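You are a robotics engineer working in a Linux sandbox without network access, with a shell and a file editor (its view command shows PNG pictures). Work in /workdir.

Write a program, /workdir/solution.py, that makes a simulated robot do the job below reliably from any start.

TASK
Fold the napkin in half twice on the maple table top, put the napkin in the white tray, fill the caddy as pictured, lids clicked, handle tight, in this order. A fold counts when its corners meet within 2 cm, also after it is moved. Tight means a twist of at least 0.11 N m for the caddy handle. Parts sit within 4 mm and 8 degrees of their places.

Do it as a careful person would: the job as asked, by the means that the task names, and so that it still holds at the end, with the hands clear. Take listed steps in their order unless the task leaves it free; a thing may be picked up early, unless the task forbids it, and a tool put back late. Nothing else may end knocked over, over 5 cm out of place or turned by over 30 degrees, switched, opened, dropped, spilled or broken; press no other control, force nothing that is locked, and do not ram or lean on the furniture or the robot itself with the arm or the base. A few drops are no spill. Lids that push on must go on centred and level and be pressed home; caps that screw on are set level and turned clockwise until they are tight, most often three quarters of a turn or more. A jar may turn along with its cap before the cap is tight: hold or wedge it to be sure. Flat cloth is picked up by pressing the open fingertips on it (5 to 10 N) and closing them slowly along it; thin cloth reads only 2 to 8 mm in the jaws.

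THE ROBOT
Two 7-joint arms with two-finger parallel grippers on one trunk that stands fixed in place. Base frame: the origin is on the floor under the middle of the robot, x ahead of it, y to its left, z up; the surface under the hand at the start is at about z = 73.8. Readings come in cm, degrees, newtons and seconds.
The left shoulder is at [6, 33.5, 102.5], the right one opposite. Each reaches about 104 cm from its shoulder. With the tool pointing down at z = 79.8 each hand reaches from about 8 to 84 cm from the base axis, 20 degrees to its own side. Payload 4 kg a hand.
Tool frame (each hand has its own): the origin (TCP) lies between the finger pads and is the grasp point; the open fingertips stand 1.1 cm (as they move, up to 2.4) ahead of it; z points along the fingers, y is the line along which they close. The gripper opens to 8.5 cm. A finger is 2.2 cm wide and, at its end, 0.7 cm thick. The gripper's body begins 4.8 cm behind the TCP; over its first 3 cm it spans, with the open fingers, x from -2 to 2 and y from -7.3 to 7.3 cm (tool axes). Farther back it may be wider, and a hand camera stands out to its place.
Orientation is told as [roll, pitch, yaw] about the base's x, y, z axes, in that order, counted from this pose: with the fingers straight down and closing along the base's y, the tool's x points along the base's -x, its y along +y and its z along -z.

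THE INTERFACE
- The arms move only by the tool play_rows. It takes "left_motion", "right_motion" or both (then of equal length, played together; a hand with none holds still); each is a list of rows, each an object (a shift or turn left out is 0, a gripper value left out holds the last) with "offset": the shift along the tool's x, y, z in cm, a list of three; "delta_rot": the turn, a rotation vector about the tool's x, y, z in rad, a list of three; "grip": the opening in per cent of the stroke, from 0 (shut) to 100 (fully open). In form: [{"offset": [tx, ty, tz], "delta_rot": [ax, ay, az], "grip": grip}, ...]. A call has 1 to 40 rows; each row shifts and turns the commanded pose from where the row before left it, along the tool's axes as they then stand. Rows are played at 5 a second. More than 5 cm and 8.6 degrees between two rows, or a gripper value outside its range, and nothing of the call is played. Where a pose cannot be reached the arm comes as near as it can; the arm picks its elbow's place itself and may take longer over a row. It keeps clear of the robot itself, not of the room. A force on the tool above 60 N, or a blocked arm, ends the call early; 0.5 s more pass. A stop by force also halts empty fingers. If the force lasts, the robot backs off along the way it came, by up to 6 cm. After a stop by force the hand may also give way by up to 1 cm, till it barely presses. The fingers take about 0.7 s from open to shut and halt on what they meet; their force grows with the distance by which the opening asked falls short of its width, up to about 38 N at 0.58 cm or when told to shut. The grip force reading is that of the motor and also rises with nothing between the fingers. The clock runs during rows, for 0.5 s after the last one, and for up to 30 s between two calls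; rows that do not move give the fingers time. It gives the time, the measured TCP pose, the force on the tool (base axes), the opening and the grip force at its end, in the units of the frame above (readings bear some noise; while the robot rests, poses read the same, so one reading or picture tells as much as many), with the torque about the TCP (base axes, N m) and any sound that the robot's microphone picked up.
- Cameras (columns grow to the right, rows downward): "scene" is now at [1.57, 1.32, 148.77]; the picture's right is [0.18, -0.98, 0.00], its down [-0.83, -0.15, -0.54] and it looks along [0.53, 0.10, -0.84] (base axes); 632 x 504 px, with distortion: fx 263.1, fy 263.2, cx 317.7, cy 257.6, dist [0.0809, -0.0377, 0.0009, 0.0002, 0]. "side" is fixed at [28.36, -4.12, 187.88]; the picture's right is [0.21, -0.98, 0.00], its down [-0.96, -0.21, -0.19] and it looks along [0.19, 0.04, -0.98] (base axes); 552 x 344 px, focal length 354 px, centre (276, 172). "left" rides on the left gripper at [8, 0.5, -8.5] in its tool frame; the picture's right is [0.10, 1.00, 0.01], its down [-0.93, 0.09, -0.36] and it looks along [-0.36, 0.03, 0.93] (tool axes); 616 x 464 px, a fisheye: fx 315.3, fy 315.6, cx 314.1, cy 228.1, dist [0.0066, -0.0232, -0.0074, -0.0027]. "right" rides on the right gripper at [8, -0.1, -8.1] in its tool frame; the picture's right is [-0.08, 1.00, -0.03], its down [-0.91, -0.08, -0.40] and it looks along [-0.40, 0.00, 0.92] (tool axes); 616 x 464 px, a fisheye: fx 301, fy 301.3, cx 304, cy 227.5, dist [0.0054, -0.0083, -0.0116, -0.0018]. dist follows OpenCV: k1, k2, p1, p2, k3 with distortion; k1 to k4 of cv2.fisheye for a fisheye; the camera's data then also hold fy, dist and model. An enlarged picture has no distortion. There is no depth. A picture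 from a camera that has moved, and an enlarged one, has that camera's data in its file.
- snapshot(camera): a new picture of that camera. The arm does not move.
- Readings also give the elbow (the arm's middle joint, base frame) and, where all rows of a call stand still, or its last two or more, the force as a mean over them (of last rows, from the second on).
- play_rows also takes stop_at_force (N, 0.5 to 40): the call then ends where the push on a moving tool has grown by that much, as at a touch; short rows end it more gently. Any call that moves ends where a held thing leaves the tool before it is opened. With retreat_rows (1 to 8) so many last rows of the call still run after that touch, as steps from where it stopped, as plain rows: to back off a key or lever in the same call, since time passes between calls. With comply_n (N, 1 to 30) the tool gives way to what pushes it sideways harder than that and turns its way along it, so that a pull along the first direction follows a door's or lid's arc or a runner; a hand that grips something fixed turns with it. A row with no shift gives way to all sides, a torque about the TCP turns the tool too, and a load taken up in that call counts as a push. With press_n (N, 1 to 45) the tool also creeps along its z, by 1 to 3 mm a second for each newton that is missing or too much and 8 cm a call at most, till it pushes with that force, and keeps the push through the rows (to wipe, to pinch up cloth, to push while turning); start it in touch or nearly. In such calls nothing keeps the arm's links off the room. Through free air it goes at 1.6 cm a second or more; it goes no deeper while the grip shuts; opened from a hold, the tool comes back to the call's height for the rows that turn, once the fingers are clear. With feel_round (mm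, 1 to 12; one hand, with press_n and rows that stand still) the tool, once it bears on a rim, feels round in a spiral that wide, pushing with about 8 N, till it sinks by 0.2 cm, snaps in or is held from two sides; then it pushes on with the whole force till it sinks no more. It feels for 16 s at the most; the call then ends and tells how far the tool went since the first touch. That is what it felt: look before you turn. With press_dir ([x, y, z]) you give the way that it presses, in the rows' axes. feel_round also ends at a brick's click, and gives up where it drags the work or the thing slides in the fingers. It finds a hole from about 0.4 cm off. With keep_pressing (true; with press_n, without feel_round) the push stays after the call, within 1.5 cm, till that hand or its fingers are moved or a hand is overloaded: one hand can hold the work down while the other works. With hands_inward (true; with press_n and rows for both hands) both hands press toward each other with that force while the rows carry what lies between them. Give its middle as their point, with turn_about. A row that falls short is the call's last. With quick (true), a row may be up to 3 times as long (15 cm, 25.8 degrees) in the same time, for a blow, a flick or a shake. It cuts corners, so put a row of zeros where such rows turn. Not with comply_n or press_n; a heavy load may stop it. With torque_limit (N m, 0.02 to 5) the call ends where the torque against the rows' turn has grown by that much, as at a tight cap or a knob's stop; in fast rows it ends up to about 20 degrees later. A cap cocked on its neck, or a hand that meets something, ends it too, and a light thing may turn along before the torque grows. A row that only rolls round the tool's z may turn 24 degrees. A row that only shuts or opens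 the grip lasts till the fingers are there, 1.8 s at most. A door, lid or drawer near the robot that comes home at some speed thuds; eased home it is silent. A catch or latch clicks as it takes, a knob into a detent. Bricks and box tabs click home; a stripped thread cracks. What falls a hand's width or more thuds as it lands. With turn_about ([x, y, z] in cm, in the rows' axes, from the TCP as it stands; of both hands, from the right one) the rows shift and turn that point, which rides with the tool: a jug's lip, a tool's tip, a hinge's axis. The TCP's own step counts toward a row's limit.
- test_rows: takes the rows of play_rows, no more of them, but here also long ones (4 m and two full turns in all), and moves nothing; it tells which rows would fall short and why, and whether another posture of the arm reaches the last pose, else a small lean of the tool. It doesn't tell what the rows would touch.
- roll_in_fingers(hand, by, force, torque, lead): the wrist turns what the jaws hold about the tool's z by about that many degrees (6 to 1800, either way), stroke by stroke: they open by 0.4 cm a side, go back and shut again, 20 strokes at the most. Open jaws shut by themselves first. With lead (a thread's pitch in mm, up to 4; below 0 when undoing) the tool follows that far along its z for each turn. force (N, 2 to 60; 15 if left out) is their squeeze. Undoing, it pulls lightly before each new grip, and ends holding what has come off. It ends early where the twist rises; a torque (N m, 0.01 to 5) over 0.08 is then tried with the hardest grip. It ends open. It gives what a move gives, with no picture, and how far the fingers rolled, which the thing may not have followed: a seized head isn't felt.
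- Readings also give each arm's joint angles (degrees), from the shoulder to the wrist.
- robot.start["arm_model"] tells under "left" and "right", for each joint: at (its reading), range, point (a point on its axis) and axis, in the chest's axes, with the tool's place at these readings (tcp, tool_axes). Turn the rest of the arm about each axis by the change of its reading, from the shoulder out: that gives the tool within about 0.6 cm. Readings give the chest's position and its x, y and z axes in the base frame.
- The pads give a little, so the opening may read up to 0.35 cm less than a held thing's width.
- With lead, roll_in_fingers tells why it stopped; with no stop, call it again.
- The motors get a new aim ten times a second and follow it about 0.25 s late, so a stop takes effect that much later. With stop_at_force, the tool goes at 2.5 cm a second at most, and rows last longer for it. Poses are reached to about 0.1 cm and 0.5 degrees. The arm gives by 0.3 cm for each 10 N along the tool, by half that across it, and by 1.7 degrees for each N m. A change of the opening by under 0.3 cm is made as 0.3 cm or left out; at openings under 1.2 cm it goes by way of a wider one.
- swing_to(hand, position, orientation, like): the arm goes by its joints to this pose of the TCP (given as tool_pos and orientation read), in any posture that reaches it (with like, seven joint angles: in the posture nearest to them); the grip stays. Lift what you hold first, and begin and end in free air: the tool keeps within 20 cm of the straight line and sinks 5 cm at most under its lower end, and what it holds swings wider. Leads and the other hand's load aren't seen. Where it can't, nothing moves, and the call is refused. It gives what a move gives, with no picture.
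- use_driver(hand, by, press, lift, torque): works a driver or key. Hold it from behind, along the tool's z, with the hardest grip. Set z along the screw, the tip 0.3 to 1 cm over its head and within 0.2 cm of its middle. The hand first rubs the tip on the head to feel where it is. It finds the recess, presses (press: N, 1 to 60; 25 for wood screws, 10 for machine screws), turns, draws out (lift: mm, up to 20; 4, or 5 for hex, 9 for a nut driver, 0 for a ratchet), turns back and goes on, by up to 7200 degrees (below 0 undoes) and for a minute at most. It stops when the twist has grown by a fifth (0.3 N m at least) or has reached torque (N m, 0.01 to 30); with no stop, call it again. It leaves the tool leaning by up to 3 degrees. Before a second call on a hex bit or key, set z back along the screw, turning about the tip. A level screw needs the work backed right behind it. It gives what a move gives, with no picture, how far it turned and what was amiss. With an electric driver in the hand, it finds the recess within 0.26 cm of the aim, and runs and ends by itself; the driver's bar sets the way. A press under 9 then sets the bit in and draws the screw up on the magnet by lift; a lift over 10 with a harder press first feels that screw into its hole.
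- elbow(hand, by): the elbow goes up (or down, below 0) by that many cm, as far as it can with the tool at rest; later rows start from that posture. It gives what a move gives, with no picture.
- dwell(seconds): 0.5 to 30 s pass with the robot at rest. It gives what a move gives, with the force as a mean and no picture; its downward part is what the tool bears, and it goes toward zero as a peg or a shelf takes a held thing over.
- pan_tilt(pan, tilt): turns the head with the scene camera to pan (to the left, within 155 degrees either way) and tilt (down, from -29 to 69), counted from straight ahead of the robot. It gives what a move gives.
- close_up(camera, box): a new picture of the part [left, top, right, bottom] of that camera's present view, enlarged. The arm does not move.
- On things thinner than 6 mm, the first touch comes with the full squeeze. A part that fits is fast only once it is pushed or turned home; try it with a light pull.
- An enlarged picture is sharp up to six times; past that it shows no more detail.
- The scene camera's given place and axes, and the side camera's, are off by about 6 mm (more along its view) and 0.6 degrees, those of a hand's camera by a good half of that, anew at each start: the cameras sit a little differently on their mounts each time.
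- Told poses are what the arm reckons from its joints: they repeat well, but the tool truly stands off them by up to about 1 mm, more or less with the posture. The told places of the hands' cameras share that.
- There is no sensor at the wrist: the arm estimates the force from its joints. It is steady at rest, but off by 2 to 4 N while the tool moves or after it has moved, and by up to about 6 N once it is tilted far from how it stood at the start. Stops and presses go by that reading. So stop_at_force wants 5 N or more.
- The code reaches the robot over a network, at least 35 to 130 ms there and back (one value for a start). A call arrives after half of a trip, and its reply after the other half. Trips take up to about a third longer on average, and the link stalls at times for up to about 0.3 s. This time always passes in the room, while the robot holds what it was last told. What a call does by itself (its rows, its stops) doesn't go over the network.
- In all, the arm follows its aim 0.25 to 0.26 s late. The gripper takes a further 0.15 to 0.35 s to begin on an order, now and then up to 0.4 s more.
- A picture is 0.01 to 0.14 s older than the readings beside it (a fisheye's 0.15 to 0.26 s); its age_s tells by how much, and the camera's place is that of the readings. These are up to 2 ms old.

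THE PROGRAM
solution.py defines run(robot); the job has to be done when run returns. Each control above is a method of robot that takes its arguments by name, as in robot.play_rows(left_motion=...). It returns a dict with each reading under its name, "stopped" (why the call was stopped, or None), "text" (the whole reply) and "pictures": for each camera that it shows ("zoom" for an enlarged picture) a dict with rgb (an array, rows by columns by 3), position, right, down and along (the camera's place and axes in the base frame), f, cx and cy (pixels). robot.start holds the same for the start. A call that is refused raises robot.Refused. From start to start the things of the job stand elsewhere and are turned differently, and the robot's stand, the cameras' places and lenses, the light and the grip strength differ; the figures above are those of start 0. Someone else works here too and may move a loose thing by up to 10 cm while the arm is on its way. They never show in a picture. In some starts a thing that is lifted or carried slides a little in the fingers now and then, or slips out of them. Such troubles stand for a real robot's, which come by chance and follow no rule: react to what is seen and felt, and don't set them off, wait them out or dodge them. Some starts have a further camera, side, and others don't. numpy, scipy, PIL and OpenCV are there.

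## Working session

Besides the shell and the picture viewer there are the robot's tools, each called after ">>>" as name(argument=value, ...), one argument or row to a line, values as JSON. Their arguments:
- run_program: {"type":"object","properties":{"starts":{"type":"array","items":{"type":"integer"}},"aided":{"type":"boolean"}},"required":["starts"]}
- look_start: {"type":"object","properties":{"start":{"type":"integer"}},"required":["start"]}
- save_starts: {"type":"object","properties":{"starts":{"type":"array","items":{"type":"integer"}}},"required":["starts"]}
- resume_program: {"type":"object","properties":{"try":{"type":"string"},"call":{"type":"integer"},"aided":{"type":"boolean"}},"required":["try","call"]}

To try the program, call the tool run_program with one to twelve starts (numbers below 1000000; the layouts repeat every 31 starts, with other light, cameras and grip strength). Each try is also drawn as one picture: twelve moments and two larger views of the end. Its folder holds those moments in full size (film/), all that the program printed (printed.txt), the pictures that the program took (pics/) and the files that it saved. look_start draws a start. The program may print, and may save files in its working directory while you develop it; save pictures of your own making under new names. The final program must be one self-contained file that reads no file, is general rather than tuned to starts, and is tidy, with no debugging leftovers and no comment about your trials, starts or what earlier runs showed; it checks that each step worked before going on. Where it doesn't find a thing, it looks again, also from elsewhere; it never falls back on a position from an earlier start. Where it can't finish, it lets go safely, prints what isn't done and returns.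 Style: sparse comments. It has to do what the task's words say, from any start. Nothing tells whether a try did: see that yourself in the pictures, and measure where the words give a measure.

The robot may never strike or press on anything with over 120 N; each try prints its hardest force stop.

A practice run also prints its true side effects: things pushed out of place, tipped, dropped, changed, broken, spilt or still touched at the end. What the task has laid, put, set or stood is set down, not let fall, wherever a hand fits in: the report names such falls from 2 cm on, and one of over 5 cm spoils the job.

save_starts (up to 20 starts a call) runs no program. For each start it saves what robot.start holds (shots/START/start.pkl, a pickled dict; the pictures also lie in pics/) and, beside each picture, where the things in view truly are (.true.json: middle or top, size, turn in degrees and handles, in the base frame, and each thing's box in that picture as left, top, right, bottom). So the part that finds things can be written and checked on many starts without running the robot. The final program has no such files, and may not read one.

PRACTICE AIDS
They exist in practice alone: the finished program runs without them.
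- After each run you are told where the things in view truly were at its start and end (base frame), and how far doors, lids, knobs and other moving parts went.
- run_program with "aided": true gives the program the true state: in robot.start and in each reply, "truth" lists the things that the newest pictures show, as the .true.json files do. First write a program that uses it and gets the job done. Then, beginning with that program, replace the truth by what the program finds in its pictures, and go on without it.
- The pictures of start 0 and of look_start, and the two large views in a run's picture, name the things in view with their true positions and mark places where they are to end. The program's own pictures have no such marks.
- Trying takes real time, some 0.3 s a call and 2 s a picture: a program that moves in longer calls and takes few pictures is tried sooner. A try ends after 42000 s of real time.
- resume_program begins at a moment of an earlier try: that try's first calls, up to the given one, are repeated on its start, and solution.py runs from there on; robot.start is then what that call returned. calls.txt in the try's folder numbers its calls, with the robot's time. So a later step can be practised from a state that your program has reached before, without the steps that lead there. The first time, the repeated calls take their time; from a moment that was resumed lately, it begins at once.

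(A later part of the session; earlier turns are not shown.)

```bash
cd /workdir && sed -n 520,770p src/i_napkin.py
```

```text
    def landing(self, grip, pose):
        """The cost of holding the corners at a pose, and how far the hand then best lags behind their turn."""
        (yaw, lean), options = yaw_and_lean(grip), []
        tip = at(pose[:2] - 3 * way(pose[2]), self.site.level(1.8))
        for lag in range(0, 91, 30):
            spin = pose[2] - self.yaw + 135 + lag
            leans = np.outer(np.arange(-35, 46, 10), way(heading(lean) + spin))
            stance = self.site.stance(self.arm, tip, tip_reach(0), np.full(len(leans), yaw + spin), leans, 3., ['napkin'], leans[-1])
            options.append((stance.cost + 0.5 * lag, lag))
        return min(options)

    def track(self):
        tracks, grip = [], self.stance().axes
        for way_in in self.site.tray.yaw + np.arange(45, 360, 90):
            strain, lag = self.landing(grip, at(self.site.tray.xy + self.MIDDLE * way(way_in), way_in))
            for first, last in itertools.product((1, 4, 8), (-22, -14, 14, 22)):
                poses = self.bends(first, last, way_in)
                if poses is not None:
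                    effort = 1.5 * len(poses) + 0.2 * np.abs(np.diff(poses[:, 2])).sum() + 10 / first + 200 / abs(last)
                    tracks.append(Track(strain + effort + self.snags(poses), poses, lag))
        return min(tracks, key=lambda track: track.cost)

    def cost(self):
        return super().cost() + self.track.cost

    def claims(self):
        return np.vstack([super().claims()] + [(*xy, self.site.table.z, 2.) for xy in np.vstack(self.outlines(self.track.poses))])

    def tow(self):
        arm, draper, (_, poses, lag) = self.arm, self.draper, self.track
        self.take()
        yaw, lean = yaw_and_lean(arm.axes)
        draper.take_station([arm], heading(-lean))
        draper.station = draper.station._replace(pitch=-norm(lean))
        draper.held, draper.steady = {arm: tool(yaw - draper.station.yaw)}, []
        spins = poses[:, 2] - poses[0, 2]
        spots = poses[:, :2] + spun(arm.tip[:2] - self.corner, spins).T
        raised = np.minimum(1, np.cumsum(self.site.in_tray(spots, 7.)) / 2)
        yaws = draper.station.yaw + spins + lag * np.cumsum(raised) / raised.sum()
        log('track', round(_), lag, self.site.table.local(spots[[0, len(spots) // 2, -1]]).round().tolist(), spins[[len(spots) // 2, -1]].round())  # DEV
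        try:
            self.pursue(spots, yaws, 15 * raised - 60, np.r_[raised[:-2], 0.6, 0.2])
        finally:
            self.release([arm])

    def pursue(self, spots, yaws, pitches, raised):
        """Pass along the track and watch the tray. If it moves, follow it, and higher, in case the cloth has caught its rim."""
        site, tray, done, rise = self.site, self.site.tray, 0, 2.7
        for _ in range(16):
            stations = [dict(xy=xy, yaw=yaw, pitch=pitch, height=1.3 + rise * up)
                        for xy, yaw, pitch, up in zip(spots, yaws, pitches, raised)]
            self.draper.carry(*stations[done:done + 3], speed=1.2)
            done += 3
            site.look_at_tray()
            if norm(site.tray.xy - tray.xy) > 1.5:
                log('tray moved', site.tray.xy - tray.xy, done, len(spots))  # DEV
                spots, tray, rise = spots + site.tray.xy - tray.xy, site.tray, min(rise + 2, 7)
                done = min(np.linalg.norm(spots - self.arm.tip[:2], axis=1).argmin() + 2, len(spots) - 1)
            if done >= len(spots):
                break


class Folder:
    """Spreads the napkin, folds it twice and lays it in the tray."""

    def __init__(self, picker):
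        self.picker, self.site, self.draper = picker, picker.site, Draper(picker.site)
        self.hidden, self.moved = self.site.cloth.spots[::40], set()
        self.misses, self.merits, self.hems_taken, self.slant = [], dict.fromkeys(self.site.bot.arms, 0), 0, 0
        self.folds, self.foldings, self.place, self.corners_toward, self.corner_spread = 0, 0, None, 0., 0.
        self.claims = self.claim_room()

    def lane(self):
        """How far from the table's end the spread napkin best fits between the caddy and the tray."""
        site, table = self.site, self.site.table
        posts = site.posts(['napkin', *site.parts])
        depth, side = table.local(posts).T
        middles = np.arange(table.local(site.caddy.xy)[1], table.local(site.tray.xy)[1], 0.5)
        overlap = np.maximum(0, NAPKIN / 2 + 2.5 + posts[:, 2] - np.abs(side - middles[:, None]))
        weights = np.interp(depth, [14, 19, 32, 38], [7, 1, 0.6, 0])
        return middles[np.argmin((overlap * weights).max(1) - 0.001 * middles)]

    def intrusion(self, name, spots, claims):
        """How far a part at each of these spots reaches into the lane or into claimed room."""
        kind, (depth, side) = KINDS[name[0]], self.site.table.local(spots).T
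        aside = np.linalg.norm(np.array(spots)[:, None, :2] - claims[:, :2], axis=2) - kind.radius
        apart = np.hypot(np.maximum(0, aside), np.maximum(0, claims[:, 2] - self.site.level(kind.height)))
        return np.maximum((claims[:, 3] - apart).max(1), np.minimum(side - self.lane() + NAPKIN / 2 + 4, 40 - depth))

    def strays(self, claims):
        """The parts that lie in the way."""
        return [name for name, part in self.site.parts.items() if self.intrusion(name, part_posts(name, part), claims).max() > 0]

    def claim_room(self):
        """The room for taking up overhanging corners, where that is easy and few parts have to make way."""
        cleared = copy.copy(self.site)
        cleared.parts = {}
        return np.vstack([self.place_for(kind, Draper(cleared), lambda place: 12 * len(self.strays(place.claims()))).claims()
                          for kind in (Turner, Tower)])

    def put_aside(self, name):
        def wanted(spots):
            margin = 2.5 if name[0] == 'shaker' else 1
            return -20 * np.maximum(0, self.intrusion(name, spots, self.claims) + margin) - 0.05 * self.site.table.local(spots)[:, 1]

        self.moved.add(name)
        self.picker.move(name, *self.picker.free_spot(name, wanted))

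    def effort(self, name):
        """How hard a part is to grip; a low one with cloth close round it may be half covered."""
        part, cloth = self.site.parts[name], self.site.cloth
        around = np.sum(np.linalg.norm(cloth.spots - part.xy, axis=1) < 3.5) * cloth.cell ** 2
        return min(grip.cost for grip in self.picker.grips(name, part)) + 15 * around * (name[0] != 'shaker')

    def clear_lane(self):
        """Move the parts aside that can be gripped; true when none is left in the way or hidden."""
        if self.picker.name:
            self.picker.recover()
        while self.moved:
            with contextlib.suppress(Trouble):
                name = self.moved.pop()
                if not self.site.state_of(name):
                    self.picker.search(name)
        if len(self.site.parts) == 2 * len(WELLS) + 1:
            self.hidden = self.hidden[:0]
        for _ in range(12):
            costs = {name: self.effort(name) for name in self.strays(self.claims)}
            log('strays', {title(n): round(c) for n, c in costs.items()}) if costs else 0  # DEV
            if not costs or min(costs.values()) > 70:
                break
            try:
                self.picker.persist(self.put_aside, min(costs, key=costs.get), tries=2)
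            except Trouble:
                self.picker.recover()
                return False
        log('parts', len(self.site.parts), len(self.hidden)) if len(self.site.parts) < 9 else 0  # DEV
        return not self.strays(self.claims) and len(self.hidden) < 8

    def is_free(self, spots):
        site = self.site
        by_rim = site.in_tray(spots, 0.) & ~site.in_tray(spots, -5.)
        return (site.room_at(spots, ['napkin']) > 0.8) & ~by_rim & (site.table.local(spots)[:, 0] > 2.4)

    def tips(self):
        """Pinches across the cloth's outermost points, the thinnest being worth the most."""
        cloth, tips = self.site.cloth, []
        spots = cloth.footprint()[::5]
        free = spots[self.is_free(spots)]
        for end in free[np.unique(np.argmax(free @ way(np.arange(0, 360, 15)), axis=0))] if len(free) else []:
            xy = free[np.linalg.norm(free - end, axis=1) < 5.5].mean(0)
            area = 5 * cloth.cell ** 2 * np.sum(np.linalg.norm(spots - end, axis=1) < 6)
            if all(norm(xy - other.pinch.xy) > 1 for other in tips):
                tips.append(Hold(35 - area, Pinch(xy, heading(end - xy) + 90, 5.4, 14, False), heading(xy - end)))
        return tips

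    def hem_holds(self):
        border = self.site.cloth.border
        plainness = ndimage.minimum_filter1d(border.plainness, 3, mode='wrap')
        return [Hold(30 * plain - 5, Pinch(xy + 0.85 * way(yaw + 90), yaw, 5.6, 14, False), yaw + 90)
                for xy, yaw, plain in zip(border.xy, border.yaw, plainness) if plain > 0.55]

    def corner_hold(self, corner, edge, slant=0):
        """A pinch on one of a corner's hems, far enough from the corner to leave that uncreased."""
        border, toward, side = self.site.cloth.border, corner.yaw + 90 * edge, 2 * edge - 1
        xy = corner.xy + spun((5.6, -0.85 * side), toward) - 2.35 * way(toward + side * slant)
        plainness = border.plainness[np.linalg.norm(border.xy - xy - 0.5 * way(toward), axis=1).argmin()]
        return Hold(20 + 60 * plainness - slant, Pinch(xy, toward + side * slant, 4.7, 14, True), corner.yaw + 45, side)

    def ply_holds(self):
        """Light pinches well inside the cloth, which take its upper ply alone and so undo a fold."""
        spots = self.site.cloth.inner_spots()
        return [Hold(150 if self.folds else -100, Pinch(spots[np.argmax(spots @ way(yaw))], yaw + 45, 4.5, 7, False), yaw + 180)
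                for yaw in self.site.table.yaw + np.array([135, -135])]

    def holds(self, arm):
        """Where a hand pinches next: best at a corner next to the one that is held, else at the cloth's trailing end.

        The cloth only hangs flat if each hand has the hem that is to be its side hem.
        """
        site, holds = self.site, self.tips() + self.hem_holds() + self.ply_holds()
        holder = arm.other if arm.other in self.draper.held else None
        for corner, edge in itertools.product(site.cloth.corners, (0, 1)):
            hold = self.corner_hold(corner, edge)
            gain = 20 if hold.side == arm.side else -40
            if holder and hold.side == arm.side:
                gain += np.interp(norm(holder.tip - at(corner.xy, site.table.z)), [16, 24, 30], [0, 40, 70])
            holds.append(hold._replace(worth=hold.worth + gain))
        spots = np.array([hold.pinch.xy for hold in holds])
        flaws = sum(60 * (np.linalg.norm(spots - miss, axis=1) < 2.5) for miss in self.misses) + 400 * ~self.is_free(spots)
        if holder:
            apart = np.linalg.norm(spots - holder.tip[:2], axis=1)
            too_near = (apart < 15) | ((holder.tip[:2] - spots) @ site.table.inward < 0)
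            flaws = flaws + 2.5 * site.table.local(spots)[:, 0] + np.abs(apart - 27) + 500 * too_near
        return sorted((hold._replace(worth=hold.worth - flaw) for hold, flaw in zip(holds, flaws)), key=lambda hold: -hold.worth)

    def plan(self, left, right):
        return self.draper.plan(dict(zip(self.site.bot.arms, (left, right))), self.site.table.spot(8, self.lane()))

    def take_corner(self):
        """Pinch the napkin with a free hand; false if it offers no hold."""
        site, draper, goal = self.site, self.draper, self.site.table.spot(8, self.lane())
        holder, self.misses = next(iter(draper.held), None), []
        for harder in (0, 3, 3, 4):
            options = []
            for arm, hold in [(arm, hold) for arm in site.bot.arms if arm is not holder for hold in self.holds(arm)]:
                if all(-hold.worth < option[0] for option in options):
                    spin = wrap(site.table.yaw + 180 - hold.inward) + 90 * arm.side
                    plan = draper.plan({arm: hold.pinch._replace(force=hold.pinch.force + harder)}, goal, spin)
                    options.append((plan.cost - hold.worth, arm, plan, hold))
            cost, arm, plan, hold = min(options, key=lambda option: option[0], default=[np.inf] * 4)
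            if cost > 250:
                break
            log('take', round(cost), plan.pinches[arm][2:], 'proper' * (hold.side == arm.side))  # DEV
            if holder and not self.misses:
                draper.carry(dict(xy=draper.station.xy + 2.5 * unit(plan.pinches[arm].xy - draper.station.xy)))
            try:
                draper.pinch(plan, hold.inward + 90 * arm.side)
                self.merits[arm] = 50 * (hold.side == arm.side)
                return True
            except Missed:
                self.misses.append(plan.pinches[arm].xy)
                self.glance() if holder else self.look()
        return False

    def fetch_corner(self):
        """Slide a near corner to the table's edge and turn it outward, if its hand does not reach it upright."""
        table = self.site.table
        for arm, corner, edge in zip(self.site.bot.arms, self.site.cloth.near_corners(), (1, 0)):
            side_hem, depth = corner.yaw + 90 * edge, table.local(corner.xy)[0]
            spin, offset = wrap(table.yaw + 10 * arm.side - side_hem), spun((3.5, -4.5 * arm.side), side_hem)
            if norm(corner.xy + 6 * way(side_hem) - arm.shoulder[:2]) > STRETCH and 1.3 < depth < 14 and abs(spin) < 40:
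                goal = corner.xy - (depth - 0.3) * table.inward + spun(offset, spin)
                self.draper.slide(corner.xy + offset, side_hem + 90, [(goal, spin)])
                self.look()

    def take_hem(self):
        """Pinch two neighbouring corners at once, where they lie free. A slanting pinch lets a hand lean out farther."""
        self.fetch_corner()
        corners, options = self.site.cloth.near_corners(), []
        for slants in itertools.product((0, 15, 30), repeat=2) if corners else ():
            pinches = [self.corner_hold(*place).pinch._replace(force=15 + 2 * self.hems_taken)
                       for place in zip(corners, (1, 0), slants)]
            if self.is_free(np.array([pinch.xy for pinch in pinches])).all():
                options += [(sum(slants), plan) for plan in (self.plan(*pinches), self.plan(*pinches[::-1]))]
        self.slant, plan = min(options, key=lambda option: 2 * option[0] + option[1].cost, default=(0, None))
        if plan and plan.cost < 140:
            with contextlib.suppress(Missed):
                self.draper.pinch(plan)
        return bool(self.draper.held)
```

```bash
cd /workdir && cat src/f_parts.py; cat dev/g3.py
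```

```text
ALL_ROUND = range(0, 360, 10)
TILTS = range(-40, 41, 5)

Grasp = collections.namedtuple('Grasp', 'width gap tips back')
GRASPS = {'shaker': Grasp(3.6, 5.2, 3., 1.3), 'lying shaker': Grasp(3.6, 5.2, 0.5, 1.3),
          'handle': Grasp(2.75, 4.6, 6.3, 1.6), 'lying handle': Grasp(1.4, 3.2, 0.3, 1.05),
          'lid': Grasp(3.9, 5.2, 0.2, 0.6), 'lying lid': Grasp(3.9, 5.4, 0.7, 1.2),
          'upturned lid': Grasp(3.9, 5.2, 0.2, 0.6)}


def title(name):
    return f'{name[1]} {name[0].split()[-1]}'


class Picker:
    """Picks up, rights and sets down the small parts."""

    def __init__(self, site):
        self.site, self.bot, self.arm = site, site.bot, site.arm
        self.name = self.offset = self.grip_axes = self.grip_yaw = None

    def grips(self, name, part, tilts=TILTS, skip=(), facing=0.):
        """For each tilt, the best way to hold a part from above."""
        grasp, lying = GRASPS[name[0]], bool(KINDS[name[0]].length)
        if lying:
            yaws, leans = tilted(part.yaw + facing + np.repeat([0, -20, 20], 3), tilts)
            leans += (way(yaws + 90) * np.resize([0, -14, 14], len(yaws))).T
        else:
            yaws, leans = tilted(ALL_ROUND, tilts)
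        rise = np.abs(tool(yaws, leans)[:, 2]) @ [1.1, grasp.gap / 2, grasp.back]
        points = at(part.xy, self.site.level(part.foot + grasp.tips)) + np.outer(rise, UP)
        stances = self.site.stances(self.arm, points, tip_reach(grasp.width) - grasp.back, yaws, leans, grasp.gap,
                                    (name, *skip))
        askew = np.abs(wrap(yaws - part.yaw, 180)) * lying
        stances = [stance._replace(cost=stance.cost + more) for stance, more in zip(stances, askew)]
        each = len(stances) // len(tilts)
        return [min(stances[i:i + each], key=lambda stance: stance.cost) for i in range(0, len(stances), each)]

    def chooser(self, name, goal, skip=()):
        """Chooses the grip that suits both the part's place and its goal."""
        lying = bool(KINDS[name[0]].length)

        def choose(part):
            pairs = [pair for facing in (0, 180)[:1 + lying]
                     for pair in zip(self.grips(name, part, facing=facing), self.grips(name, goal, TILTS, skip, facing))]
            return min(pairs, key=lambda pair: pair[0].cost + (0.3 if lying else 1) * pair[1].cost)[0]
        return choose

    def hover(self, stance, gap=None, height=7.):
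        """Go above a pose, higher where something is in the way, and take a picture."""
        site, arm, R = self.site, self.arm, stance.axes
        carried = ([self.name], self.load()) if self.name else ()
        for more in np.arange(0, 8, 1.5):
            pos = arm.within_reach(stance.pos + (height + more) * UP, R)
            if site.clearance(pos[None], R[None], gap or arm.gap, *carried) > 0.8:
                break
        site.travel(arm, pos, R, gap, *carried)
        return self.bot.look(arm.name)

    def approach(self, name, choose):
        """Hover over a part and find it in the hand's picture; search for it and right it where need be."""
        site = self.site
        for _ in range(7):
            state = site.state_of(name) or self.search(name)
            if state != name:
                self.tip_over(state)
                continue
            view = self.hover(choose(site.parts[name]), GRASPS[name[0]].gap)
            known = site.parts.pop(name)
            seen = site.sight(view, name, known.xy, 2.5, known.foot)
            if not seen:
                site.refuted += [known.xy] * bool(KINDS[name[0]].length and known.score < 1)
            elif name[0] == 'lid' and is_hollow(view, seen.xy, site.level(LID_HEIGHT)):
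                site.parts['upturned lid', name[1]] = seen
            else:
                return seen._replace(yaw=known.yaw + wrap(seen.yaw - known.yaw, 180) * bool(KINDS[name[0]].length))
        raise Trouble(f'the {title(name)} is not where it was seen')

    def take(self, name, choose):
        """Grip a part in the way that choose gives for it."""
        self.site.parts[name] = self.approach(name, choose)
        self.grasp(name, choose)

    def grasp(self, name, choose):
        site, arm, grasp, seen = self.site, self.arm, GRASPS[name[0]], self.site.parts[name]
        _, pos, R = choose(seen)
        if angle_between(R, arm.axes) > 12:
            self.hover(Stance(0, pos, R))
        arm.move(pos + 4.5 * UP, R)
        if arm.move(pos, R, speed=0.5, settle=1, stop_at_force=8) and arm.pos[2] > pos[2] + 0.3:
            arm.shift(6 * UP)
            raise Trouble(f'the fingers met something on their way to the {title(name)}')
        arm.grip(0)
        if abs(arm.gap - grasp.width + 0.1) > 0.4:
            self.let_go(max(grasp.gap, arm.gap + 0.6))
            raise Trouble(f'the fingers missed the {title(name)}')
        if name[0] in FINDERS:
            seen = site.sight(self.bot.look(arm.name), name, seen.xy, 1., seen.foot) or seen
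        self.offset = arm.axes.T @ (at(seen.xy, site.level(seen.foot + KINDS[name[0]].mark)) - arm.pos) * [1, 0, 1]
        self.name, self.grip_axes = name, arm.axes
        self.grip_yaw = seen.yaw + wrap(heading(arm.axes[:, 1]) + 90 - seen.yaw, 180)
        del site.parts[name]

    def load(self):
        """The held part as balls in the tool frame."""
        kind = KINDS[self.name[0]]
        if kind.length:
            spots = [at(post, 0) for post in part_posts(self.name, Sighting(np.zeros(2), self.grip_yaw))]
        else:
            spots = [-UP * (kind.height - 1.2), -UP * 0.2]
        return [(*(self.offset + self.grip_axes.T @ spot), kind.radius + 0.2) for spot in spots]

    def placings(self, mark, spins=ALL_ROUND, skip=(), tip=np.eye(3)):
        """Ways to bring the held part's mark to a point, turned about the upright by each spin."""
        yaws, leans = yaw_and_lean(np.array([turn(UP, spin) @ tip @ self.grip_axes for spin in spins]))
        return self.site.stances(self.arm, mark - tool(yaws, leans) @ self.offset, 0, yaws, leans,
                                 GRASPS[self.name[0]].width + 1, (self.name, *skip))

    def is_holding(self):
        return bool(self.name) and abs(self.arm.gap - GRASPS[self.name[0]].width + 0.1) < 0.6

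    def check_hold(self):
        if not self.is_holding():
            raise Trouble(f'the {title(self.name)} slipped out of the fingers')

    def has_slid(self, view):
        self.check_hold()
        mark = self.arm.pos + self.arm.axes @ self.offset
        if self.name[0] == 'lid':
            seen = Sighting(*snap(view, lid_outline(view, mark[:2], mark[2]), mark[:2], 0, mark[2], turns=False))
        else:
            seen = self.site.sight(view, self.name, mark[:2], 1.5, mark[2] - self.site.level(KINDS[self.name[0]].mark))
        log('slid', self.name, seen and (self.arm.axes[:2, :2].T @ (seen.xy - mark[:2]), round(seen.score, 2))) if not seen or norm(seen.xy - mark[:2]) > 0.1 else 0  # DEV
        return not seen or seen.score < 0.3 or norm(seen.xy - mark[:2]) > 0.18

    def lower(self, stance, above=1.5, force=6):
        """Come down on a pose until the part bears; gives how high above the pose that was."""
        is_borne = self.arm.move(stance.pos + above * UP, stance.axes, speed=0.5, settle=1, stop_at_force=10)
        self.check_hold()
        if not is_borne:
            self.arm.move(stance.pos - 0.5 * UP, stance.axes, speed=0.3, stop_at_force=force)
        return self.arm.pos[2] - stance.pos[2]

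    def let_go(self, gap=None, rise=6.):
        arm = self.arm
        arm.grip(gap or GRASPS[self.name[0]].width + 1.1)
        arm.move(arm.within_reach(arm.pos + rise * UP, arm.axes), speed=2.5)
        self.name = None

    def set_down(self, xy, yaws):
        name, site, spins = self.name, self.site, np.subtract(yaws, self.grip_yaw)
        stances = self.placings(at(xy, site.level(KINDS[name[0]].mark)), spins)
        best = np.argmin([stance.cost + 0.02 * abs(wrap(spin)) for stance, spin in zip(stances, spins)])
        _, pos, R = stances[best]
        site.travel(self.arm, self.arm.within_reach(pos + 7 * UP, R), R, None, [name], self.load())
        if self.lower(stances[best]) > 1.1 and not self.has_slid(self.bot.look(self.arm.name)):
            raise Trouble(f'something is in the way where the {title(name)} was to go')
        site.parts[name] = Sighting(np.array(xy), yaws[best])
        self.let_go()

    def move(self, name, xy, yaws):
        self.take(name, self.chooser(name, Sighting(xy, yaws[0])))
        self.set_down(xy, yaws)

    def free_spot(self, name, wanted):
        """The place with the most room among those that wanted rates well, and the ways a part may face there."""
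        site, lying = self.site, bool(KINDS[name[0]].length)
        spots = np.array([site.table.spot(depth, side) for depth in range(4, 42) for side in range(4, 60)])
        far = np.linalg.norm(spots - self.arm.shoulder[:2], axis=1)
        handy = 3 * site.bareness(spots, 3.) - 0.1 * np.maximum(0, 33 - far) - 0.6 * np.maximum(0, far - 68)
        options = []
        for yaw in site.table.yaw + np.arange(0, 180 if lying else 1, 30):
            ends = [(spots + (x, y), radius) for x, y, radius, _ in part_posts(name, Sighting(np.zeros(2), yaw))]
            room = np.min([np.minimum(site.room_at(xy, [name]) - radius, site.table.local(xy).min(1) - 3.5)
                           for xy, radius in ends], axis=0)
            worth = np.minimum(room, 3.5) + 8 * np.minimum(room, 1) + np.min([wanted(xy) for xy, _ in ends], 0) + handy
            options.append((worth.max(), spots[worth.argmax()], yaw + np.arange(0, 360, 180 if lying else 10)))
        return max(options, key=lambda option: option[0])[1:]

    def side_grip(self, name, part):
        """The slanting grip with which a lying part can be tipped onto its foot."""
        point = at(part.xy, self.site.level(max(1.7, KINDS[name[0]].mark)))
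        return self.site.stances(self.arm, point, 1.4, *tilted([part.yaw + 180], [-50]), GRASPS[name[0]].gap, [name])[0]

    def stage(self, name):
        """A clear place and direction for a part in which the side grip is easy."""
        site, options = self.site, []
        for depth, side in itertools.product(range(8, 34, 4), range(10, 60, 4)):
            xy = site.table.spot(depth, side)
            room, far = site.room_at(xy, [name]), max(0, norm(xy - self.arm.shoulder[:2]) - 58)
            for turned in range(-75, 76, 25) if room > 4.5 else ():
                part = Sighting(xy, self.arm.bearing(xy) + turned)
                cramp = 20 * max(0, 6 - room) - 2 * min(room, 11) - min(depth, 12)
                options.append((self.side_grip(name, part).cost + cramp + far, part))
        if not options:
            raise Trouble(f'there is no room to right the {title(name)}')
        return min(options, key=lambda option: option[0])[1]

    def foot_is_ahead(self, name, part):
        """Look at the end that should be the foot; the handle's has the screw hole."""
        site = self.site
        point = at(part.xy + (7 if name == LYING_HANDLE else -6) * way(part.yaw), site.level(8.5))
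        view = self.hover(site.stance(self.arm, point, 0, *tilted([part.yaw + 180], range(-20, 21, 5)), 6.), 6., 0)
        seen = site.sight(view, name, part.xy, 2.5)
        if not seen:
            raise Trouble(f'the {title(name)} is not where it was laid')
        if name == LYING_HANDLE:
            return has_hole(view, at(seen.xy + HANDLE_LENGTH / 2 * way(part.yaw), site.level(HANDLE_RADIUS)))
        return abs(wrap(seen.yaw - part.yaw)) < 90

    def lay_ready(self, name):
        site, stage = self.site, self.stage(name)
        for _ in range(3):
            self.move(name, stage.xy, [stage.yaw] if KINDS[name[0]].length else ALL_ROUND)
            site.parts[name] = stage
            if name[0].endswith('lid') or self.foot_is_ahead(name, stage):
                return
            site.parts[name] = stage._replace(yaw=stage.yaw + 180)
        raise Trouble(f'the foot of the {title(name)} is not to be seen')

    def tip_over(self, name, is_ready=False):
        """Give a part a quarter turn toward the way it should stand."""
        site, arm, kind = self.site, self.arm, KINDS[name[0]]
        if not kind.tipped:
            raise Trouble(f'the {title(name)} does not lie as it seemed to')
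        if not is_ready:
            self.lay_ready(name)
        (self.grasp if is_ready else self.take)(name, functools.partial(self.side_grip, name))
        xy = (arm.pos + arm.axes @ self.offset)[:2]
        upward = turn(at(way(self.grip_yaw + 90), 0), 90)
        spins = ALL_ROUND if kind.length else [0]
        stances = self.placings(at(xy, site.level(kind.length / 2 or kind.radius)), spins, tip=upward)
        stance = stances[np.argmin([stance.cost + 0.05 * abs(wrap(spin)) for stance, spin in zip(stances, spins)])]
        if arm.shift(4.5 * UP, speed=2) or arm.move(stance.pos + 2 * UP, stance.axes):
            raise Trouble(f'the {title(name)} slipped while it was tipped')
        self.lower(stance, force=5)
        arm.grip(max(4., GRASPS[name[0]].gap))
        self.name, tipped = None, (kind.tipped, name[1])
        arm.move(arm.within_reach(arm.pos - 5 * arm.axes[:, 2] + 2 * UP, arm.axes), speed=1.5)
        site.parts[tipped] = Sighting(xy, self.grip_yaw)
        if tipped == HANDLE:
            site.stood_at = xy
        if KINDS[kind.tipped].tipped:
            self.tip_over(tipped, True)

    def search(self, name):
        """Look for a part with the head's camera, then with the hand's from several places."""
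        site = self.site
        site.survey()
        site.add_fallen(site.scene, name, site.table.spot(28, 31), 33)
        for depth, side in ((26, 14), (10, 18), (30, 38), (12, 44)):
            if site.state_of(name):
                break
            point = at(site.table.spot(depth, side), site.level(24))
            view = self.hover(site.stance(self.arm, point, 0, *tilted(ALL_ROUND, TILTS), STROKE), STROKE, 0)
            site.add_sightings(view, point[:2], 22)
            site.add_fallen(view, name, point[:2], 22)
        if not site.state_of(name):
            site.refuted = []
            raise Trouble(f'the {title(name)} is not to be found')
        return site.state_of(name)

    def recover(self):
        """After a mishap: set down close by what is still held, and take stock again."""
        arm = self.arm
        for _ in range(2):
            self.bot.wait(0.5)
            if not self.name or arm.gap < 0.8:
                break
            here = arm.pos[:2]
            with contextlib.suppress(Trouble):
                self.set_down(*self.free_spot(self.name, lambda spots: -0.3 * np.abs(np.linalg.norm(spots - here, axis=1) - 8)))
        if self.name and arm.gap > 0.8:
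            arm.move(at(arm.pos, self.site.level(2.)), speed=0.4, stop_at_force=6)
            self.let_go(arm.gap + 1.1)
        self.name = None
        self.site.survey()

    def persist(self, step, *arguments, tries=6):
        for attempt in range(tries):
            try:
                if attempt:
                    self.recover()
                return step(*arguments)
            except Trouble as trouble:
                if attempt == tries - 1:
                    raise
                print(f'{trouble}; trying again')
import pickle,numpy as np
from scipy.spatial.distance import pdist
D=pickle.load(open('dev/g2.pkl','rb')); way=lambda a:np.array([np.cos(np.radians(a)),np.sin(np.radians(a))])
def oc(sp,near,notch):
    sp=sp[np.linalg.norm(sp-near,axis=1).argsort()[:1000]]; P=sp[(sp@way(np.array([-21,-79,-50]))).argmax(0)]
    gap=np.linalg.norm(sp[:,None]-np.linspace(P[0],P[1],9),axis=2).min(0).max()
    return (P[:2] if gap>notch else P[[2,2]]),gap
R=[]
for (run,n),(pulled,((s0,c0),(s1,c1)),pk) in D.items():
    if len(c1)<4 or len(s1)<100: continue
    r=[]
    for notch in (-1,0.15,0.2):
        a,g0=oc(s0,np.zeros(2),notch); b,g1=oc(s1,a.mean(0),notch); r.append(pdist([*a,*b]).max())
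    R.append((pdist(c1).max(),pdist(c1[:,:2]).max(),*r,g0,g1,run,n,pulled,np.round(pk,2)[[0,1,3]].tolist()))
for r in sorted(R):
    if max(r[:5])>1.65: print(' '.join('%.2f'%v for v in r[:7]),*r[7:])
print(len(R))
```

```bash
cd /workdir && cat src/e_site.py
```

```text
ROUGH_TABLE_HEIGHT = 74.
STAND_FRONT = 17.
SMALLEST_HEAP = 70.
HANDLE, LYING_HANDLE = ('handle', 'wooden'), ('lying handle', 'wooden')
FINDERS = {'shaker': find_shakers, 'lid': find_lids}

Stance = collections.namedtuple('Stance', 'cost pos axes')

# A part's mark is the point on it that the pictures give; tipped is what a quarter turn makes of it.
Kind = collections.namedtuple('Kind', 'radius height length mark tipped')
KINDS = {'shaker': Kind(SHAKER_RADIUS, SHAKER_HEIGHT, 0, SHAKER_HEIGHT, None),
         'lid': Kind(LID_RADIUS, LID_HEIGHT, 0, LID_HEIGHT, None),
         'handle': Kind(HANDLE_RADIUS, HANDLE_LENGTH, 0, HANDLE_LENGTH, None),
         'lying shaker': Kind(SHAKER_RADIUS, 2 * SHAKER_RADIUS, SHAKER_HEIGHT, SHAKER_RADIUS, 'shaker'),
         'lying lid': Kind(LID_RADIUS, 2 * LID_RADIUS, LID_HEIGHT, LID_RADIUS, 'lid'),
         'lying handle': Kind(HANDLE_RADIUS, 2 * HANDLE_RADIUS, HANDLE_LENGTH, HANDLE_RADIUS, 'handle'),
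         'upturned lid': Kind(LID_RADIUS, LID_HEIGHT, 0, LID_HEIGHT, 'lying lid')}


def hand_balls(gap):
    """The hand as balls in the tool frame: x, y, z and radius."""
    reach, pad = tip_reach(gap), gap / 2
    finger = [(x, pad + 0.4 + 0.1 * z, reach - z, 0.45) for x in (-0.7, 0.7) for z in (0.45, 1.3, 2.2)]
    finger += [(0, pad + 0.8, reach - 3.4, 1.1), (0, pad + 1.5, reach - 5.2, 1.6), (0, 3.2 + pad / 2, -6.3, 2.)]
    half = np.array(finger + [(0, 1.6, -6.6, 2.)])
    body = [(0, 0, -12, 4.3), (0, 0, -18, 4.8), (0, 0, -24, 4.8), (0, 0, -30, 5.5), (-4.8, 0, -12.5, 2.2)]
    camera = [(8.6, 0, -9.7, 2.2), (6, 0, -12, 1.5), (5.5, 0, -18, 4.2), (5.8, 2.9, -16.3, 2.3), (5.8, -2.9, -16.3, 2.3)]
    return np.vstack([half, half * [1, -1, 1, 1], body, camera])


def part_posts(name, part):
    kind = KINDS[name[0]]
    end = max(0, kind.length / 2 - 1.2)
    return [(*(part.xy + s * way(part.yaw)), kind.radius + 0.3 * bool(s), part.foot + kind.height) for s in {-end, 0, end}]


def tilted(yaws, tilts):
    """All these yaws with all these leans about the line along which the fingers close."""
    yaws, tilts = (np.ravel(v).astype(float) for v in np.meshgrid(yaws, tilts))
    return yaws, (way(yaws) * tilts).T


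class Site:
    """What stands where on the table, and how the hands get about between it."""

    def __init__(self, bot):
        self.bot = bot
        self.ahead = bot.state['head pan, tilt'][0]
        self.table = self.caddy = self.tray = self.cloth = self.scene = self.arm = self.stood_at = None
        self.heap, self.refuted = [], []
        self.parts = {}
        self.fitted = {}

    def level(self, height):
        return (self.table.z if self.table else ROUGH_TABLE_HEIGHT) + height

    def well(self, colour):
        return self.caddy.xy + spun(WELLS[colour], self.caddy.yaw)

    def in_tray(self, xy, margin):
        return np.abs((xy - self.tray.xy) @ way(self.tray.yaw + np.array([0, 90]))).max(-1) < TRAY_HALF + margin

    def posts(self, skip=()):
        """Everything on the table as upright cylinders: x, y, radius and height."""
        posts = [post for name, part in self.parts.items() if name not in skip for post in part_posts(name, part)]
        posts += [(*(self.caddy.xy if name == HANDLE else self.well(name[1])), KINDS[name[0]].radius, top)
                  for name, top in self.fitted.items() if name not in skip]
        if 'caddy' not in skip:
            posts += [(*(self.caddy.xy + spun(offset, self.caddy.yaw)), 1.7, CADDY_HEIGHT)
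                      for offset in itertools.product(np.linspace(-5.1, 5.1, 5), repeat=2)]
        if 'tray' not in skip:
            rim = Outline.square(TRAY_HALF - 0.6, 0.3, 14).placed(self.tray.xy, self.tray.yaw)
            posts += [(p.real, p.imag, 0.8, TRAY_HEIGHT) for p in rim.points]
        if 'napkin' not in skip:
            posts += self.heap
        return np.reshape(posts, (-1, 4))

    def room(self, centres, radii, skip=()):
        """The distance from each ball to the nearest thing on the table."""
        heights = centres[..., 2] - self.table.z
        room = np.full(heights.shape, 30.)
        posts = self.posts(skip)
        flat = centres.reshape(-1, 3)[:, :2]
        posts = posts[np.all((posts[:, :2] > flat.min(0) - 10) & (posts[:, :2] < flat.max(0) + 10), axis=1)]
        for x, y, radius, top in posts:
            aside, above = np.hypot(centres[..., 0] - x, centres[..., 1] - y) - radius, heights - top
            room = np.minimum(room, np.hypot(np.maximum(aside, 0), np.maximum(above, 0))
                              + np.minimum(np.maximum(aside, above), 0))
        for foot, yaw in self.table.boards:
            behind, across = ((centres[..., :2] - foot) @ way(yaw + a) for a in (0, 90))
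            beyond = np.array([(BOARD_SLOPE * heights - behind - 0.5) * 0.89, behind - BOARD_FOOT,
                               np.abs(across) - BOARD_HALF - 0.5, heights - BOARD_HEIGHT])
            room = np.minimum(room, np.linalg.norm(np.maximum(beyond, 0), axis=0) + np.minimum(beyond.max(0), 0))
        return room - radii

    def room_at(self, xy, skip=()):
        return self.room(np.insert(np.asarray(xy, float), 2, self.table.z, axis=-1), 0., skip)

    def clearance(self, pos, axes, gap, skip=(), load=()):
        """The room that the hand and its load have at each of many poses."""
        balls = np.vstack([hand_balls(gap), *load])
        centres = pos[:, None] + np.einsum('nij,mj->nmi', axes, balls[:, :3])
        in_channel = np.clip(np.minimum(-self.table.local(centres)[..., 0], centres[..., 0] - STAND_FRONT), 0, None)
        over_table = np.hypot(np.maximum(centres[..., 2] - self.table.z, 0), in_channel) - balls[:, 3]
        over_table = np.where(balls[:, 2] < -4, over_table, 30)
        return np.minimum(self.room(centres, balls[:, 3], skip), over_table).min(1)

    def stances(self, arm, point, depth, yaws, leans, gap, skip=(), best_lean=0.):
        """Poses that have the point this deep along the fingers, each with a cost for strain and lack of room."""
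        axes = tool(yaws, leans)
        pos = point - axes[..., 2] * depth
        room = self.clearance(pos, axes, gap, skip)
        cost = (arm.strain(pos, axes, yaws) + 0.6 * np.linalg.norm(leans - best_lean, axis=1)
                + 80 * np.maximum(0, 0.5 - room) + 5 * np.maximum(0, 2 - room))
        return [Stance(*stance) for stance in zip(cost, pos, axes)]

    def stance(self, *arguments, **options):
        return min(self.stances(*arguments, **options), key=lambda stance: stance.cost)

    def route(self, arm, pos, R, gap=None, skip=(), load=()):
        """Poses that lead up, across and down to a pose; a longer way would also clear a shaker that has been moved."""
        widest, lowest = max(arm.gap, gap or 0), min(arm.pos[2], pos[2])
        if norm((pos - arm.pos)[:2]) > 6:
            balls = np.vstack([hand_balls(widest), *load])
            lowest = max(lowest, *(self.level(SHAKER_HEIGHT + 0.7) + (balls[:, 3] - balls[:, :3] @ axes[2]).max() for axes in (arm.axes, R)))
        for z in lowest + np.arange(0, 42, 1.5):
            first = arm.within_reach(at(arm.pos, max(z, arm.pos[2])), arm.axes)
            last = arm.within_reach(at(pos, max(z, pos[2])), R)
            across = arm.detour(last, R, (first, arm.axes), 1.5)
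            room = self.clearance(*map(np.array, zip(*across)), widest, skip, load)
            if room.min() > 1:
                break
        poses = arm.path(first) if norm(first - arm.pos) > 0.1 else []
        poses += poses[-1:] + arm.detour(last, R, (first, arm.axes), 3.5 if len(load) else 4.5)
        return poses + (poses[-1:] + arm.path(pos, R, start=poses[-1]) if norm(last - pos) > 0.1 else [])

    def travel(self, arm, pos, R, gap=None, skip=(), load=()):
        for _ in range(2):
            poses = self.route(arm, pos, R, gap, skip, load)
            stopped = arm.play(arm.rows(poses + poses[-1:] * 2, gap))
            if stopped and len(load):
                raise Trouble(stopped)
            if norm(arm.pos - pos) < 0.8 and angle_between(arm.axes, R) < 2.5:
                return
            blocked = norm(arm.force) > 9
            self.unwind(arm, pos, R)
            if blocked:
                break
        raise Trouble(f'the {arm.name} hand does not reach its place')

    def unwind(self, arm, pos, R):
        """Take up a fresh posture high above a pose."""
        arm.move(arm.within_reach(at(arm.pos, max(arm.pos[2], self.level(30))), arm.axes))
        with contextlib.suppress(Trouble):
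            arm.swing(arm.within_reach(at(pos, max(pos[2], self.level(34))), R), R)

    def parking(self, arm):
        bearing = arm.side * 38 + self.ahead * (1.5 if arm.side * self.ahead > 0 else 0.5)
        return at(arm.shoulder[:2] + 35 * way(bearing), ROUGH_TABLE_HEIGHT + 33), tool(bearing + 180)

    def park(self, *arms):
        """Take the hands out of the head camera's view."""
        motions = {}
        for arm in arms or self.bot.arms:
            pos, R = self.parking(arm)
            if norm(arm.pos - pos) > 2:
                motions[arm] = arm.rows(self.route(arm, pos, R) if self.tray else arm.path(pos, R))
        if motions:
            self.bot.play(motions)
        for arm in motions:
            if arm.joints[5] < 0 or arm.joints[1] < -10 or norm(arm.pos - self.parking(arm)[0]) > 5:
                self.unwind(arm, *self.parking(arm))

    def explore(self):
        """Find the table, the caddy, the tray and the napkin, turning the head where they are not in view."""
        straight = self.ahead
        for pan in (0, -30, 30, -60, 60):
            self.ahead = straight + pan
            self.park()
            self.bot.call('pan_tilt', pan=self.ahead, tilt=56)
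            self.scene = view = self.bot.panorama()
            self.bot.whites['scene'] = view.white = white_of(view.rgb)
            self.table = Table(view, self.level(0))
            self.bot.wood = view.wood = self.table.wood
            if self.take_stock() and self.cloth.area > SMALLEST_HEAP:
                self.arm = self.arm or min(self.bot.arms, key=lambda arm: norm(self.caddy.xy - arm.shoulder[:2]) + 8 * arm.side)
                return
        raise Trouble('the caddy, the tray and the napkin are not all to be seen')

    def survey(self):
        self.park()
        self.scene = self.bot.panorama()
        self.take_stock()

    def take_stock(self):
        view, table = self.scene, self.table
        caddy = find_caddy(view, table.spot(28, 35), 42, self.level(CADDY_HEIGHT), table.in_view) or self.caddy
        tray = find_tray(view, table.spot(28, 70), 48, self.level(TRAY_HEIGHT), table.in_view) or self.tray
        if not (caddy and tray):
            return False
        self.caddy, self.tray = caddy, tray
        known, self.parts = self.parts, {}
        for name, part in known.items():
            seen = name[0] not in FINDERS and part.score > 0.5 and self.sight(view, name, part.xy, 2., part.foot)
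            if seen:
                self.parts[name] = part._replace(xy=seen.xy)
        self.add_sightings(view, table.spot(28, table.local(caddy.xy)[1] + 10), 42)
        self.cloth = Cloth(self, view, table.spot(24, table.local(tray.xy)[1] - 18), 44)
        self.heap = self.cloth.posts()
        return True

    def look_at_tray(self):
        view = self.bot.zoom('scene', at(self.tray.xy, self.table.z), 26)
        tray = find_tray(view, self.tray.xy, 28, self.level(TRAY_HEIGHT), self.table.in_view)
        if tray and tray.score > 0.62:
            self.tray = tray

    def look_at_cloth(self, middle, radius=22):
        self.cloth = Cloth(self, self.bot.zoom('scene', at(middle, self.table.z), radius), middle, radius + 8)
        self.heap = self.cloth.posts()
        if self.cloth.area < 20:
            raise Trouble('the napkin is not to be seen')

    def sight(self, view, name, middle, radius, foot=0., allowed=None):
        """Where a picture shows this part round about a place, or None."""
        (kind, colour), allowed = name, allowed or within(middle, radius)
        z = self.level(foot + KINDS[kind].mark)
        if name == HANDLE:
            seen = find_upright_handle(view, middle, radius, z)
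        elif kind == 'lying shaker':
            seen = find_lying_shaker(view, middle, radius, z, allowed, colour)
        elif KINDS[kind].length:
            seen = find_lying(view, middle, radius, z, allowed, LID_PROFILE if colour in HUES else HANDLE_PROFILE, colour)
        else:
            found = FINDERS[kind.split()[-1]](view, middle, radius + 4, z, allowed)
            seen = next((part for part in found if hue_gap(part.shade, colour) < 40), None)
        return seen and seen._replace(foot=foot)

    def state_of(self, name):
        """The name under which a part is known, whichever way up it is, or None."""
        return next((other for other in (*self.parts, *self.fitted)
                     if other[1] == name[1] and other[0].split()[-1] == name[0].split()[-1]), None)

    def add_sightings(self, view, middle, half):
        """Note the parts in a picture that are not yet known."""
        for kind, find in FINDERS.items():
            seen = by_colour(find(view, middle, half, self.level(KINDS[kind].mark), self.unclaimed))
            self.parts.update({(kind, colour): part for colour, part in seen.items() if not self.state_of((kind, colour))})
        self.add_fallen(view, HANDLE, middle, half)

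    def add_fallen(self, view, name, middle, half):
        """Look for a missing part on its side, also on top of the caddy."""
        if self.state_of(name):
            return
        lying = (f'lying {name[0].split()[-1]}', name[1])
        seen = [(lying, self.sight(view, lying, middle, half, 0., self.off_tray))]
        if name[1] in HUES or self.stood_at is not None:
            seen.append((lying, self.sight(view, lying, self.caddy.xy, CADDY_HALF, CADDY_HEIGHT, self.on_caddy)))
        if name[1] not in HUES and self.stood_at is not None:
            seen.append((HANDLE, self.sight(view, HANDLE, self.stood_at, 12)))
        name, part = max(seen, key=lambda pair: pair[1].score if pair[1] else 0)
        if part:
            self.parts[name] = part

    def unclaimed(self, view, xy, z):
        """Which places on a level are in view and do not show a thing that is known already."""
        free = self.table.in_view(view, xy, z)
        claims = [(self.caddy.xy, CADDY_HALF, CADDY_HEIGHT), (self.tray.xy, TRAY_HALF, TRAY_HEIGHT)]
        claims += [(part.xy, 1.7, height) for name, part in self.parts.items() if name != LYING_HANDLE
                   for height in np.arange(KINDS[name[0]].height, 0, -1.4)]
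        claims += [(self.well(name[1]), 1.7, height) for name, top in self.fitted.items() if name != HANDLE
                   for height in (top, top - 2)]
        for middle, radius, height in claims:
            seen_at = view.eye[:2] + (middle - view.eye[:2]) * (view.eye[2] - z) / (view.eye[2] - self.level(height))
            free &= np.linalg.norm(xy - seen_at, axis=-1) > radius
        return free & (self.table.local(xy)[..., 1] < self.table.local(self.tray.xy)[1] + 5)

    def unrefuted(self, xy):
        return np.all([np.linalg.norm(xy - spot, axis=-1) > 2.5 for spot in self.refuted], axis=0)

    def off_tray(self, view, xy, z):
        """A strip of wood between the tray and the napkin can look like the handle."""
        return self.unclaimed(view, xy, z) & ~self.in_tray(xy, 4.) & self.unrefuted(xy)

    def on_caddy(self, view, xy, z):
        return within(self.caddy.xy, CADDY_HALF + 1)(view, xy, z) & self.unrefuted(xy)

    def bareness(self, spots, radius):
        """The share of bare wood round each spot."""
        photo = Photo(self.scene, self.caddy.xy, 45, self.table.z, 0.25)
        return photo.read(photo.mean(np.abs(photo.tint - self.table.wood) < 0.16, radius), spots)

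    def feel_table(self):
        """Find the table's height by touching a bare spot beside the caddy."""
        arm, table = self.arm, self.table
        spots = Plan(self.caddy.xy, 30, 1.5).xy
        bare = self.bareness(spots, 4.5)
        room = np.minimum(self.room_at(spots), table.local(spots).min(2))
        worth = (60 * bare + 3 * np.minimum(room, 7) - 0.1 * np.linalg.norm(spots - table.spot(16, 36), axis=2)
                 - np.maximum(0, np.abs(np.linalg.norm(spots - arm.shoulder[:2], axis=2) - 50) - 16))
        spot = spots[np.unravel_index(worth.argmax(), worth.shape)]
        _, pos, R = self.stance(arm, at(spot, table.z), tip_reach(0), *tilted(range(0, 360, 15), [0]), 0)
        self.travel(arm, pos + 9 * UP, R, 0)
        arm.move(pos + 4 * UP, R)
        if not arm.move(pos - 4 * UP, R, speed=0.4, stop_at_force=6):
            raise Trouble('the table top was not felt')
        table.z = arm.tip[2]
        arm.shift(5 * UP)

    def landmarks(self, view):
        """Where a picture shows the rings and the round parts."""
        marks, top = {}, self.level(CADDY_HEIGHT)
        caddy = find_caddy(view, self.caddy.xy, 12, top, within(self.caddy.xy, 3))
        for colour in WELLS if caddy else ():
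            xy, _, share = snap(view, RING, caddy.xy + spun(WELLS[colour], caddy.yaw), 0, top, 0.2, turns=False)
            marks['ring', colour] = at(xy, top), share
        for name, part in self.parts.items():
            top = self.level(KINDS[name[0]].mark)
            if name[0] in FINDERS and view.sees(at(part.xy, top), 40):
                for seen in FINDERS[name[0]](view, part.xy, 6, top, within(part.xy, 2.5))[:1]:
                    marks[name] = at(seen.xy, top), seen.score
        return {name: view.project(point) for name, (point, share) in marks.items() if share > 0.7}

    def calibrate(self):
        """Look at the caddy from several sides and find how the cameras truly sit on their mounts."""
        arm, bot = self.arm, self.bot
        crowd = np.mean([self.caddy.xy] + [part.xy for part in self.parts.values()], axis=0)
        shots = [(0, self.scene, self.landmarks(self.scene))]
        for roll, height, share in ((-100, 20, 0.6), (-40, 11, 0.), (20, 22, 1.), (100, 13, 0.2)):
            point = at(self.caddy.xy + share * (crowd - self.caddy.xy), self.level(height))
            outward = arm.bearing(point)
            yaws, tilts = np.meshgrid(outward + 180 + roll + np.array([-15, 0, 15]), np.arange(0, 31, 5))
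            _, pos, R = self.stance(arm, point, 0, yaws.ravel(), np.outer(tilts, way(outward)), STROKE)
            self.travel(arm, pos, R, STROKE)
            view = bot.look(arm.name)
            if len(shots) == 1:
                bot.whites[arm.name] = view.white = self.cast_of(view)
            shots.append((1, view, self.landmarks(view)))
        errors = adjust_mounts(shots, self.caddy, self.parts, self.table.z)
        bot.errors['scene'], bot.errors[arm.name] = errors
        self.scene = self.scene.remounted(errors[0], self.scene.axes)
        self.table = Table(self.scene, self.table.z)
        self.take_stock()

    def cast_of(self, view):
        """A camera's colour cast, from how it shows the bare wood."""
        photo = Photo(self.scene, view.eye, 14, self.table.z, 0.5)
        rgb = view.sample(photo.points(self.table.z))
        shades = tint(rgb[(np.abs(photo.tint - self.table.wood) < 0.1) & (rgb.max(2) < 250) & (rgb.max(2) > 70)])
        return np.median(shades.real) + 1j * np.median(shades.imag) - self.table.wood if len(shades) else 0j


def adjust_mounts(shots, caddy, parts, table):
    """The mounting errors of the head's and the hand's camera that make all pictures agree."""
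    names = [name for name in parts if name[0] in FINDERS]

    def misses(guess):
        places = {('ring', colour): at(guess[12:14] + spun(well, guess[14]), table + CADDY_HEIGHT)
                  for colour, well in WELLS.items()}
        places.update({name: at(xy, table + KINDS[name[0]].mark) for name, xy in zip(names, guess[15:].reshape(-1, 2))})
        result = [guess[:12] / np.repeat([0.7, 0.6, 0.4, 0.35], 3)]
        for camera, view, marks in shots:
            view = view.remounted(guess[6 * camera:6 * camera + 6], view.axes)
            result += [(view.project(places[name]) - pixel) / 0.6 for name, pixel in marks.items()]
        return np.concatenate(result)

    guess = np.concatenate([np.zeros(12), caddy.xy, [caddy.yaw]] + [parts[name].xy for name in names])
    for loss in ('soft_l1', 'cauchy'):
        guess = optimize.least_squares(misses, guess, loss=loss, f_scale=2.5).x
    log('calib', guess[:12], 'rms', np.sqrt(np.mean(misses(guess)[12:] ** 2)) * 0.6, [len(s[2]) for s in shots])  # DEV
    return guess[:6], guess[6:12]
```

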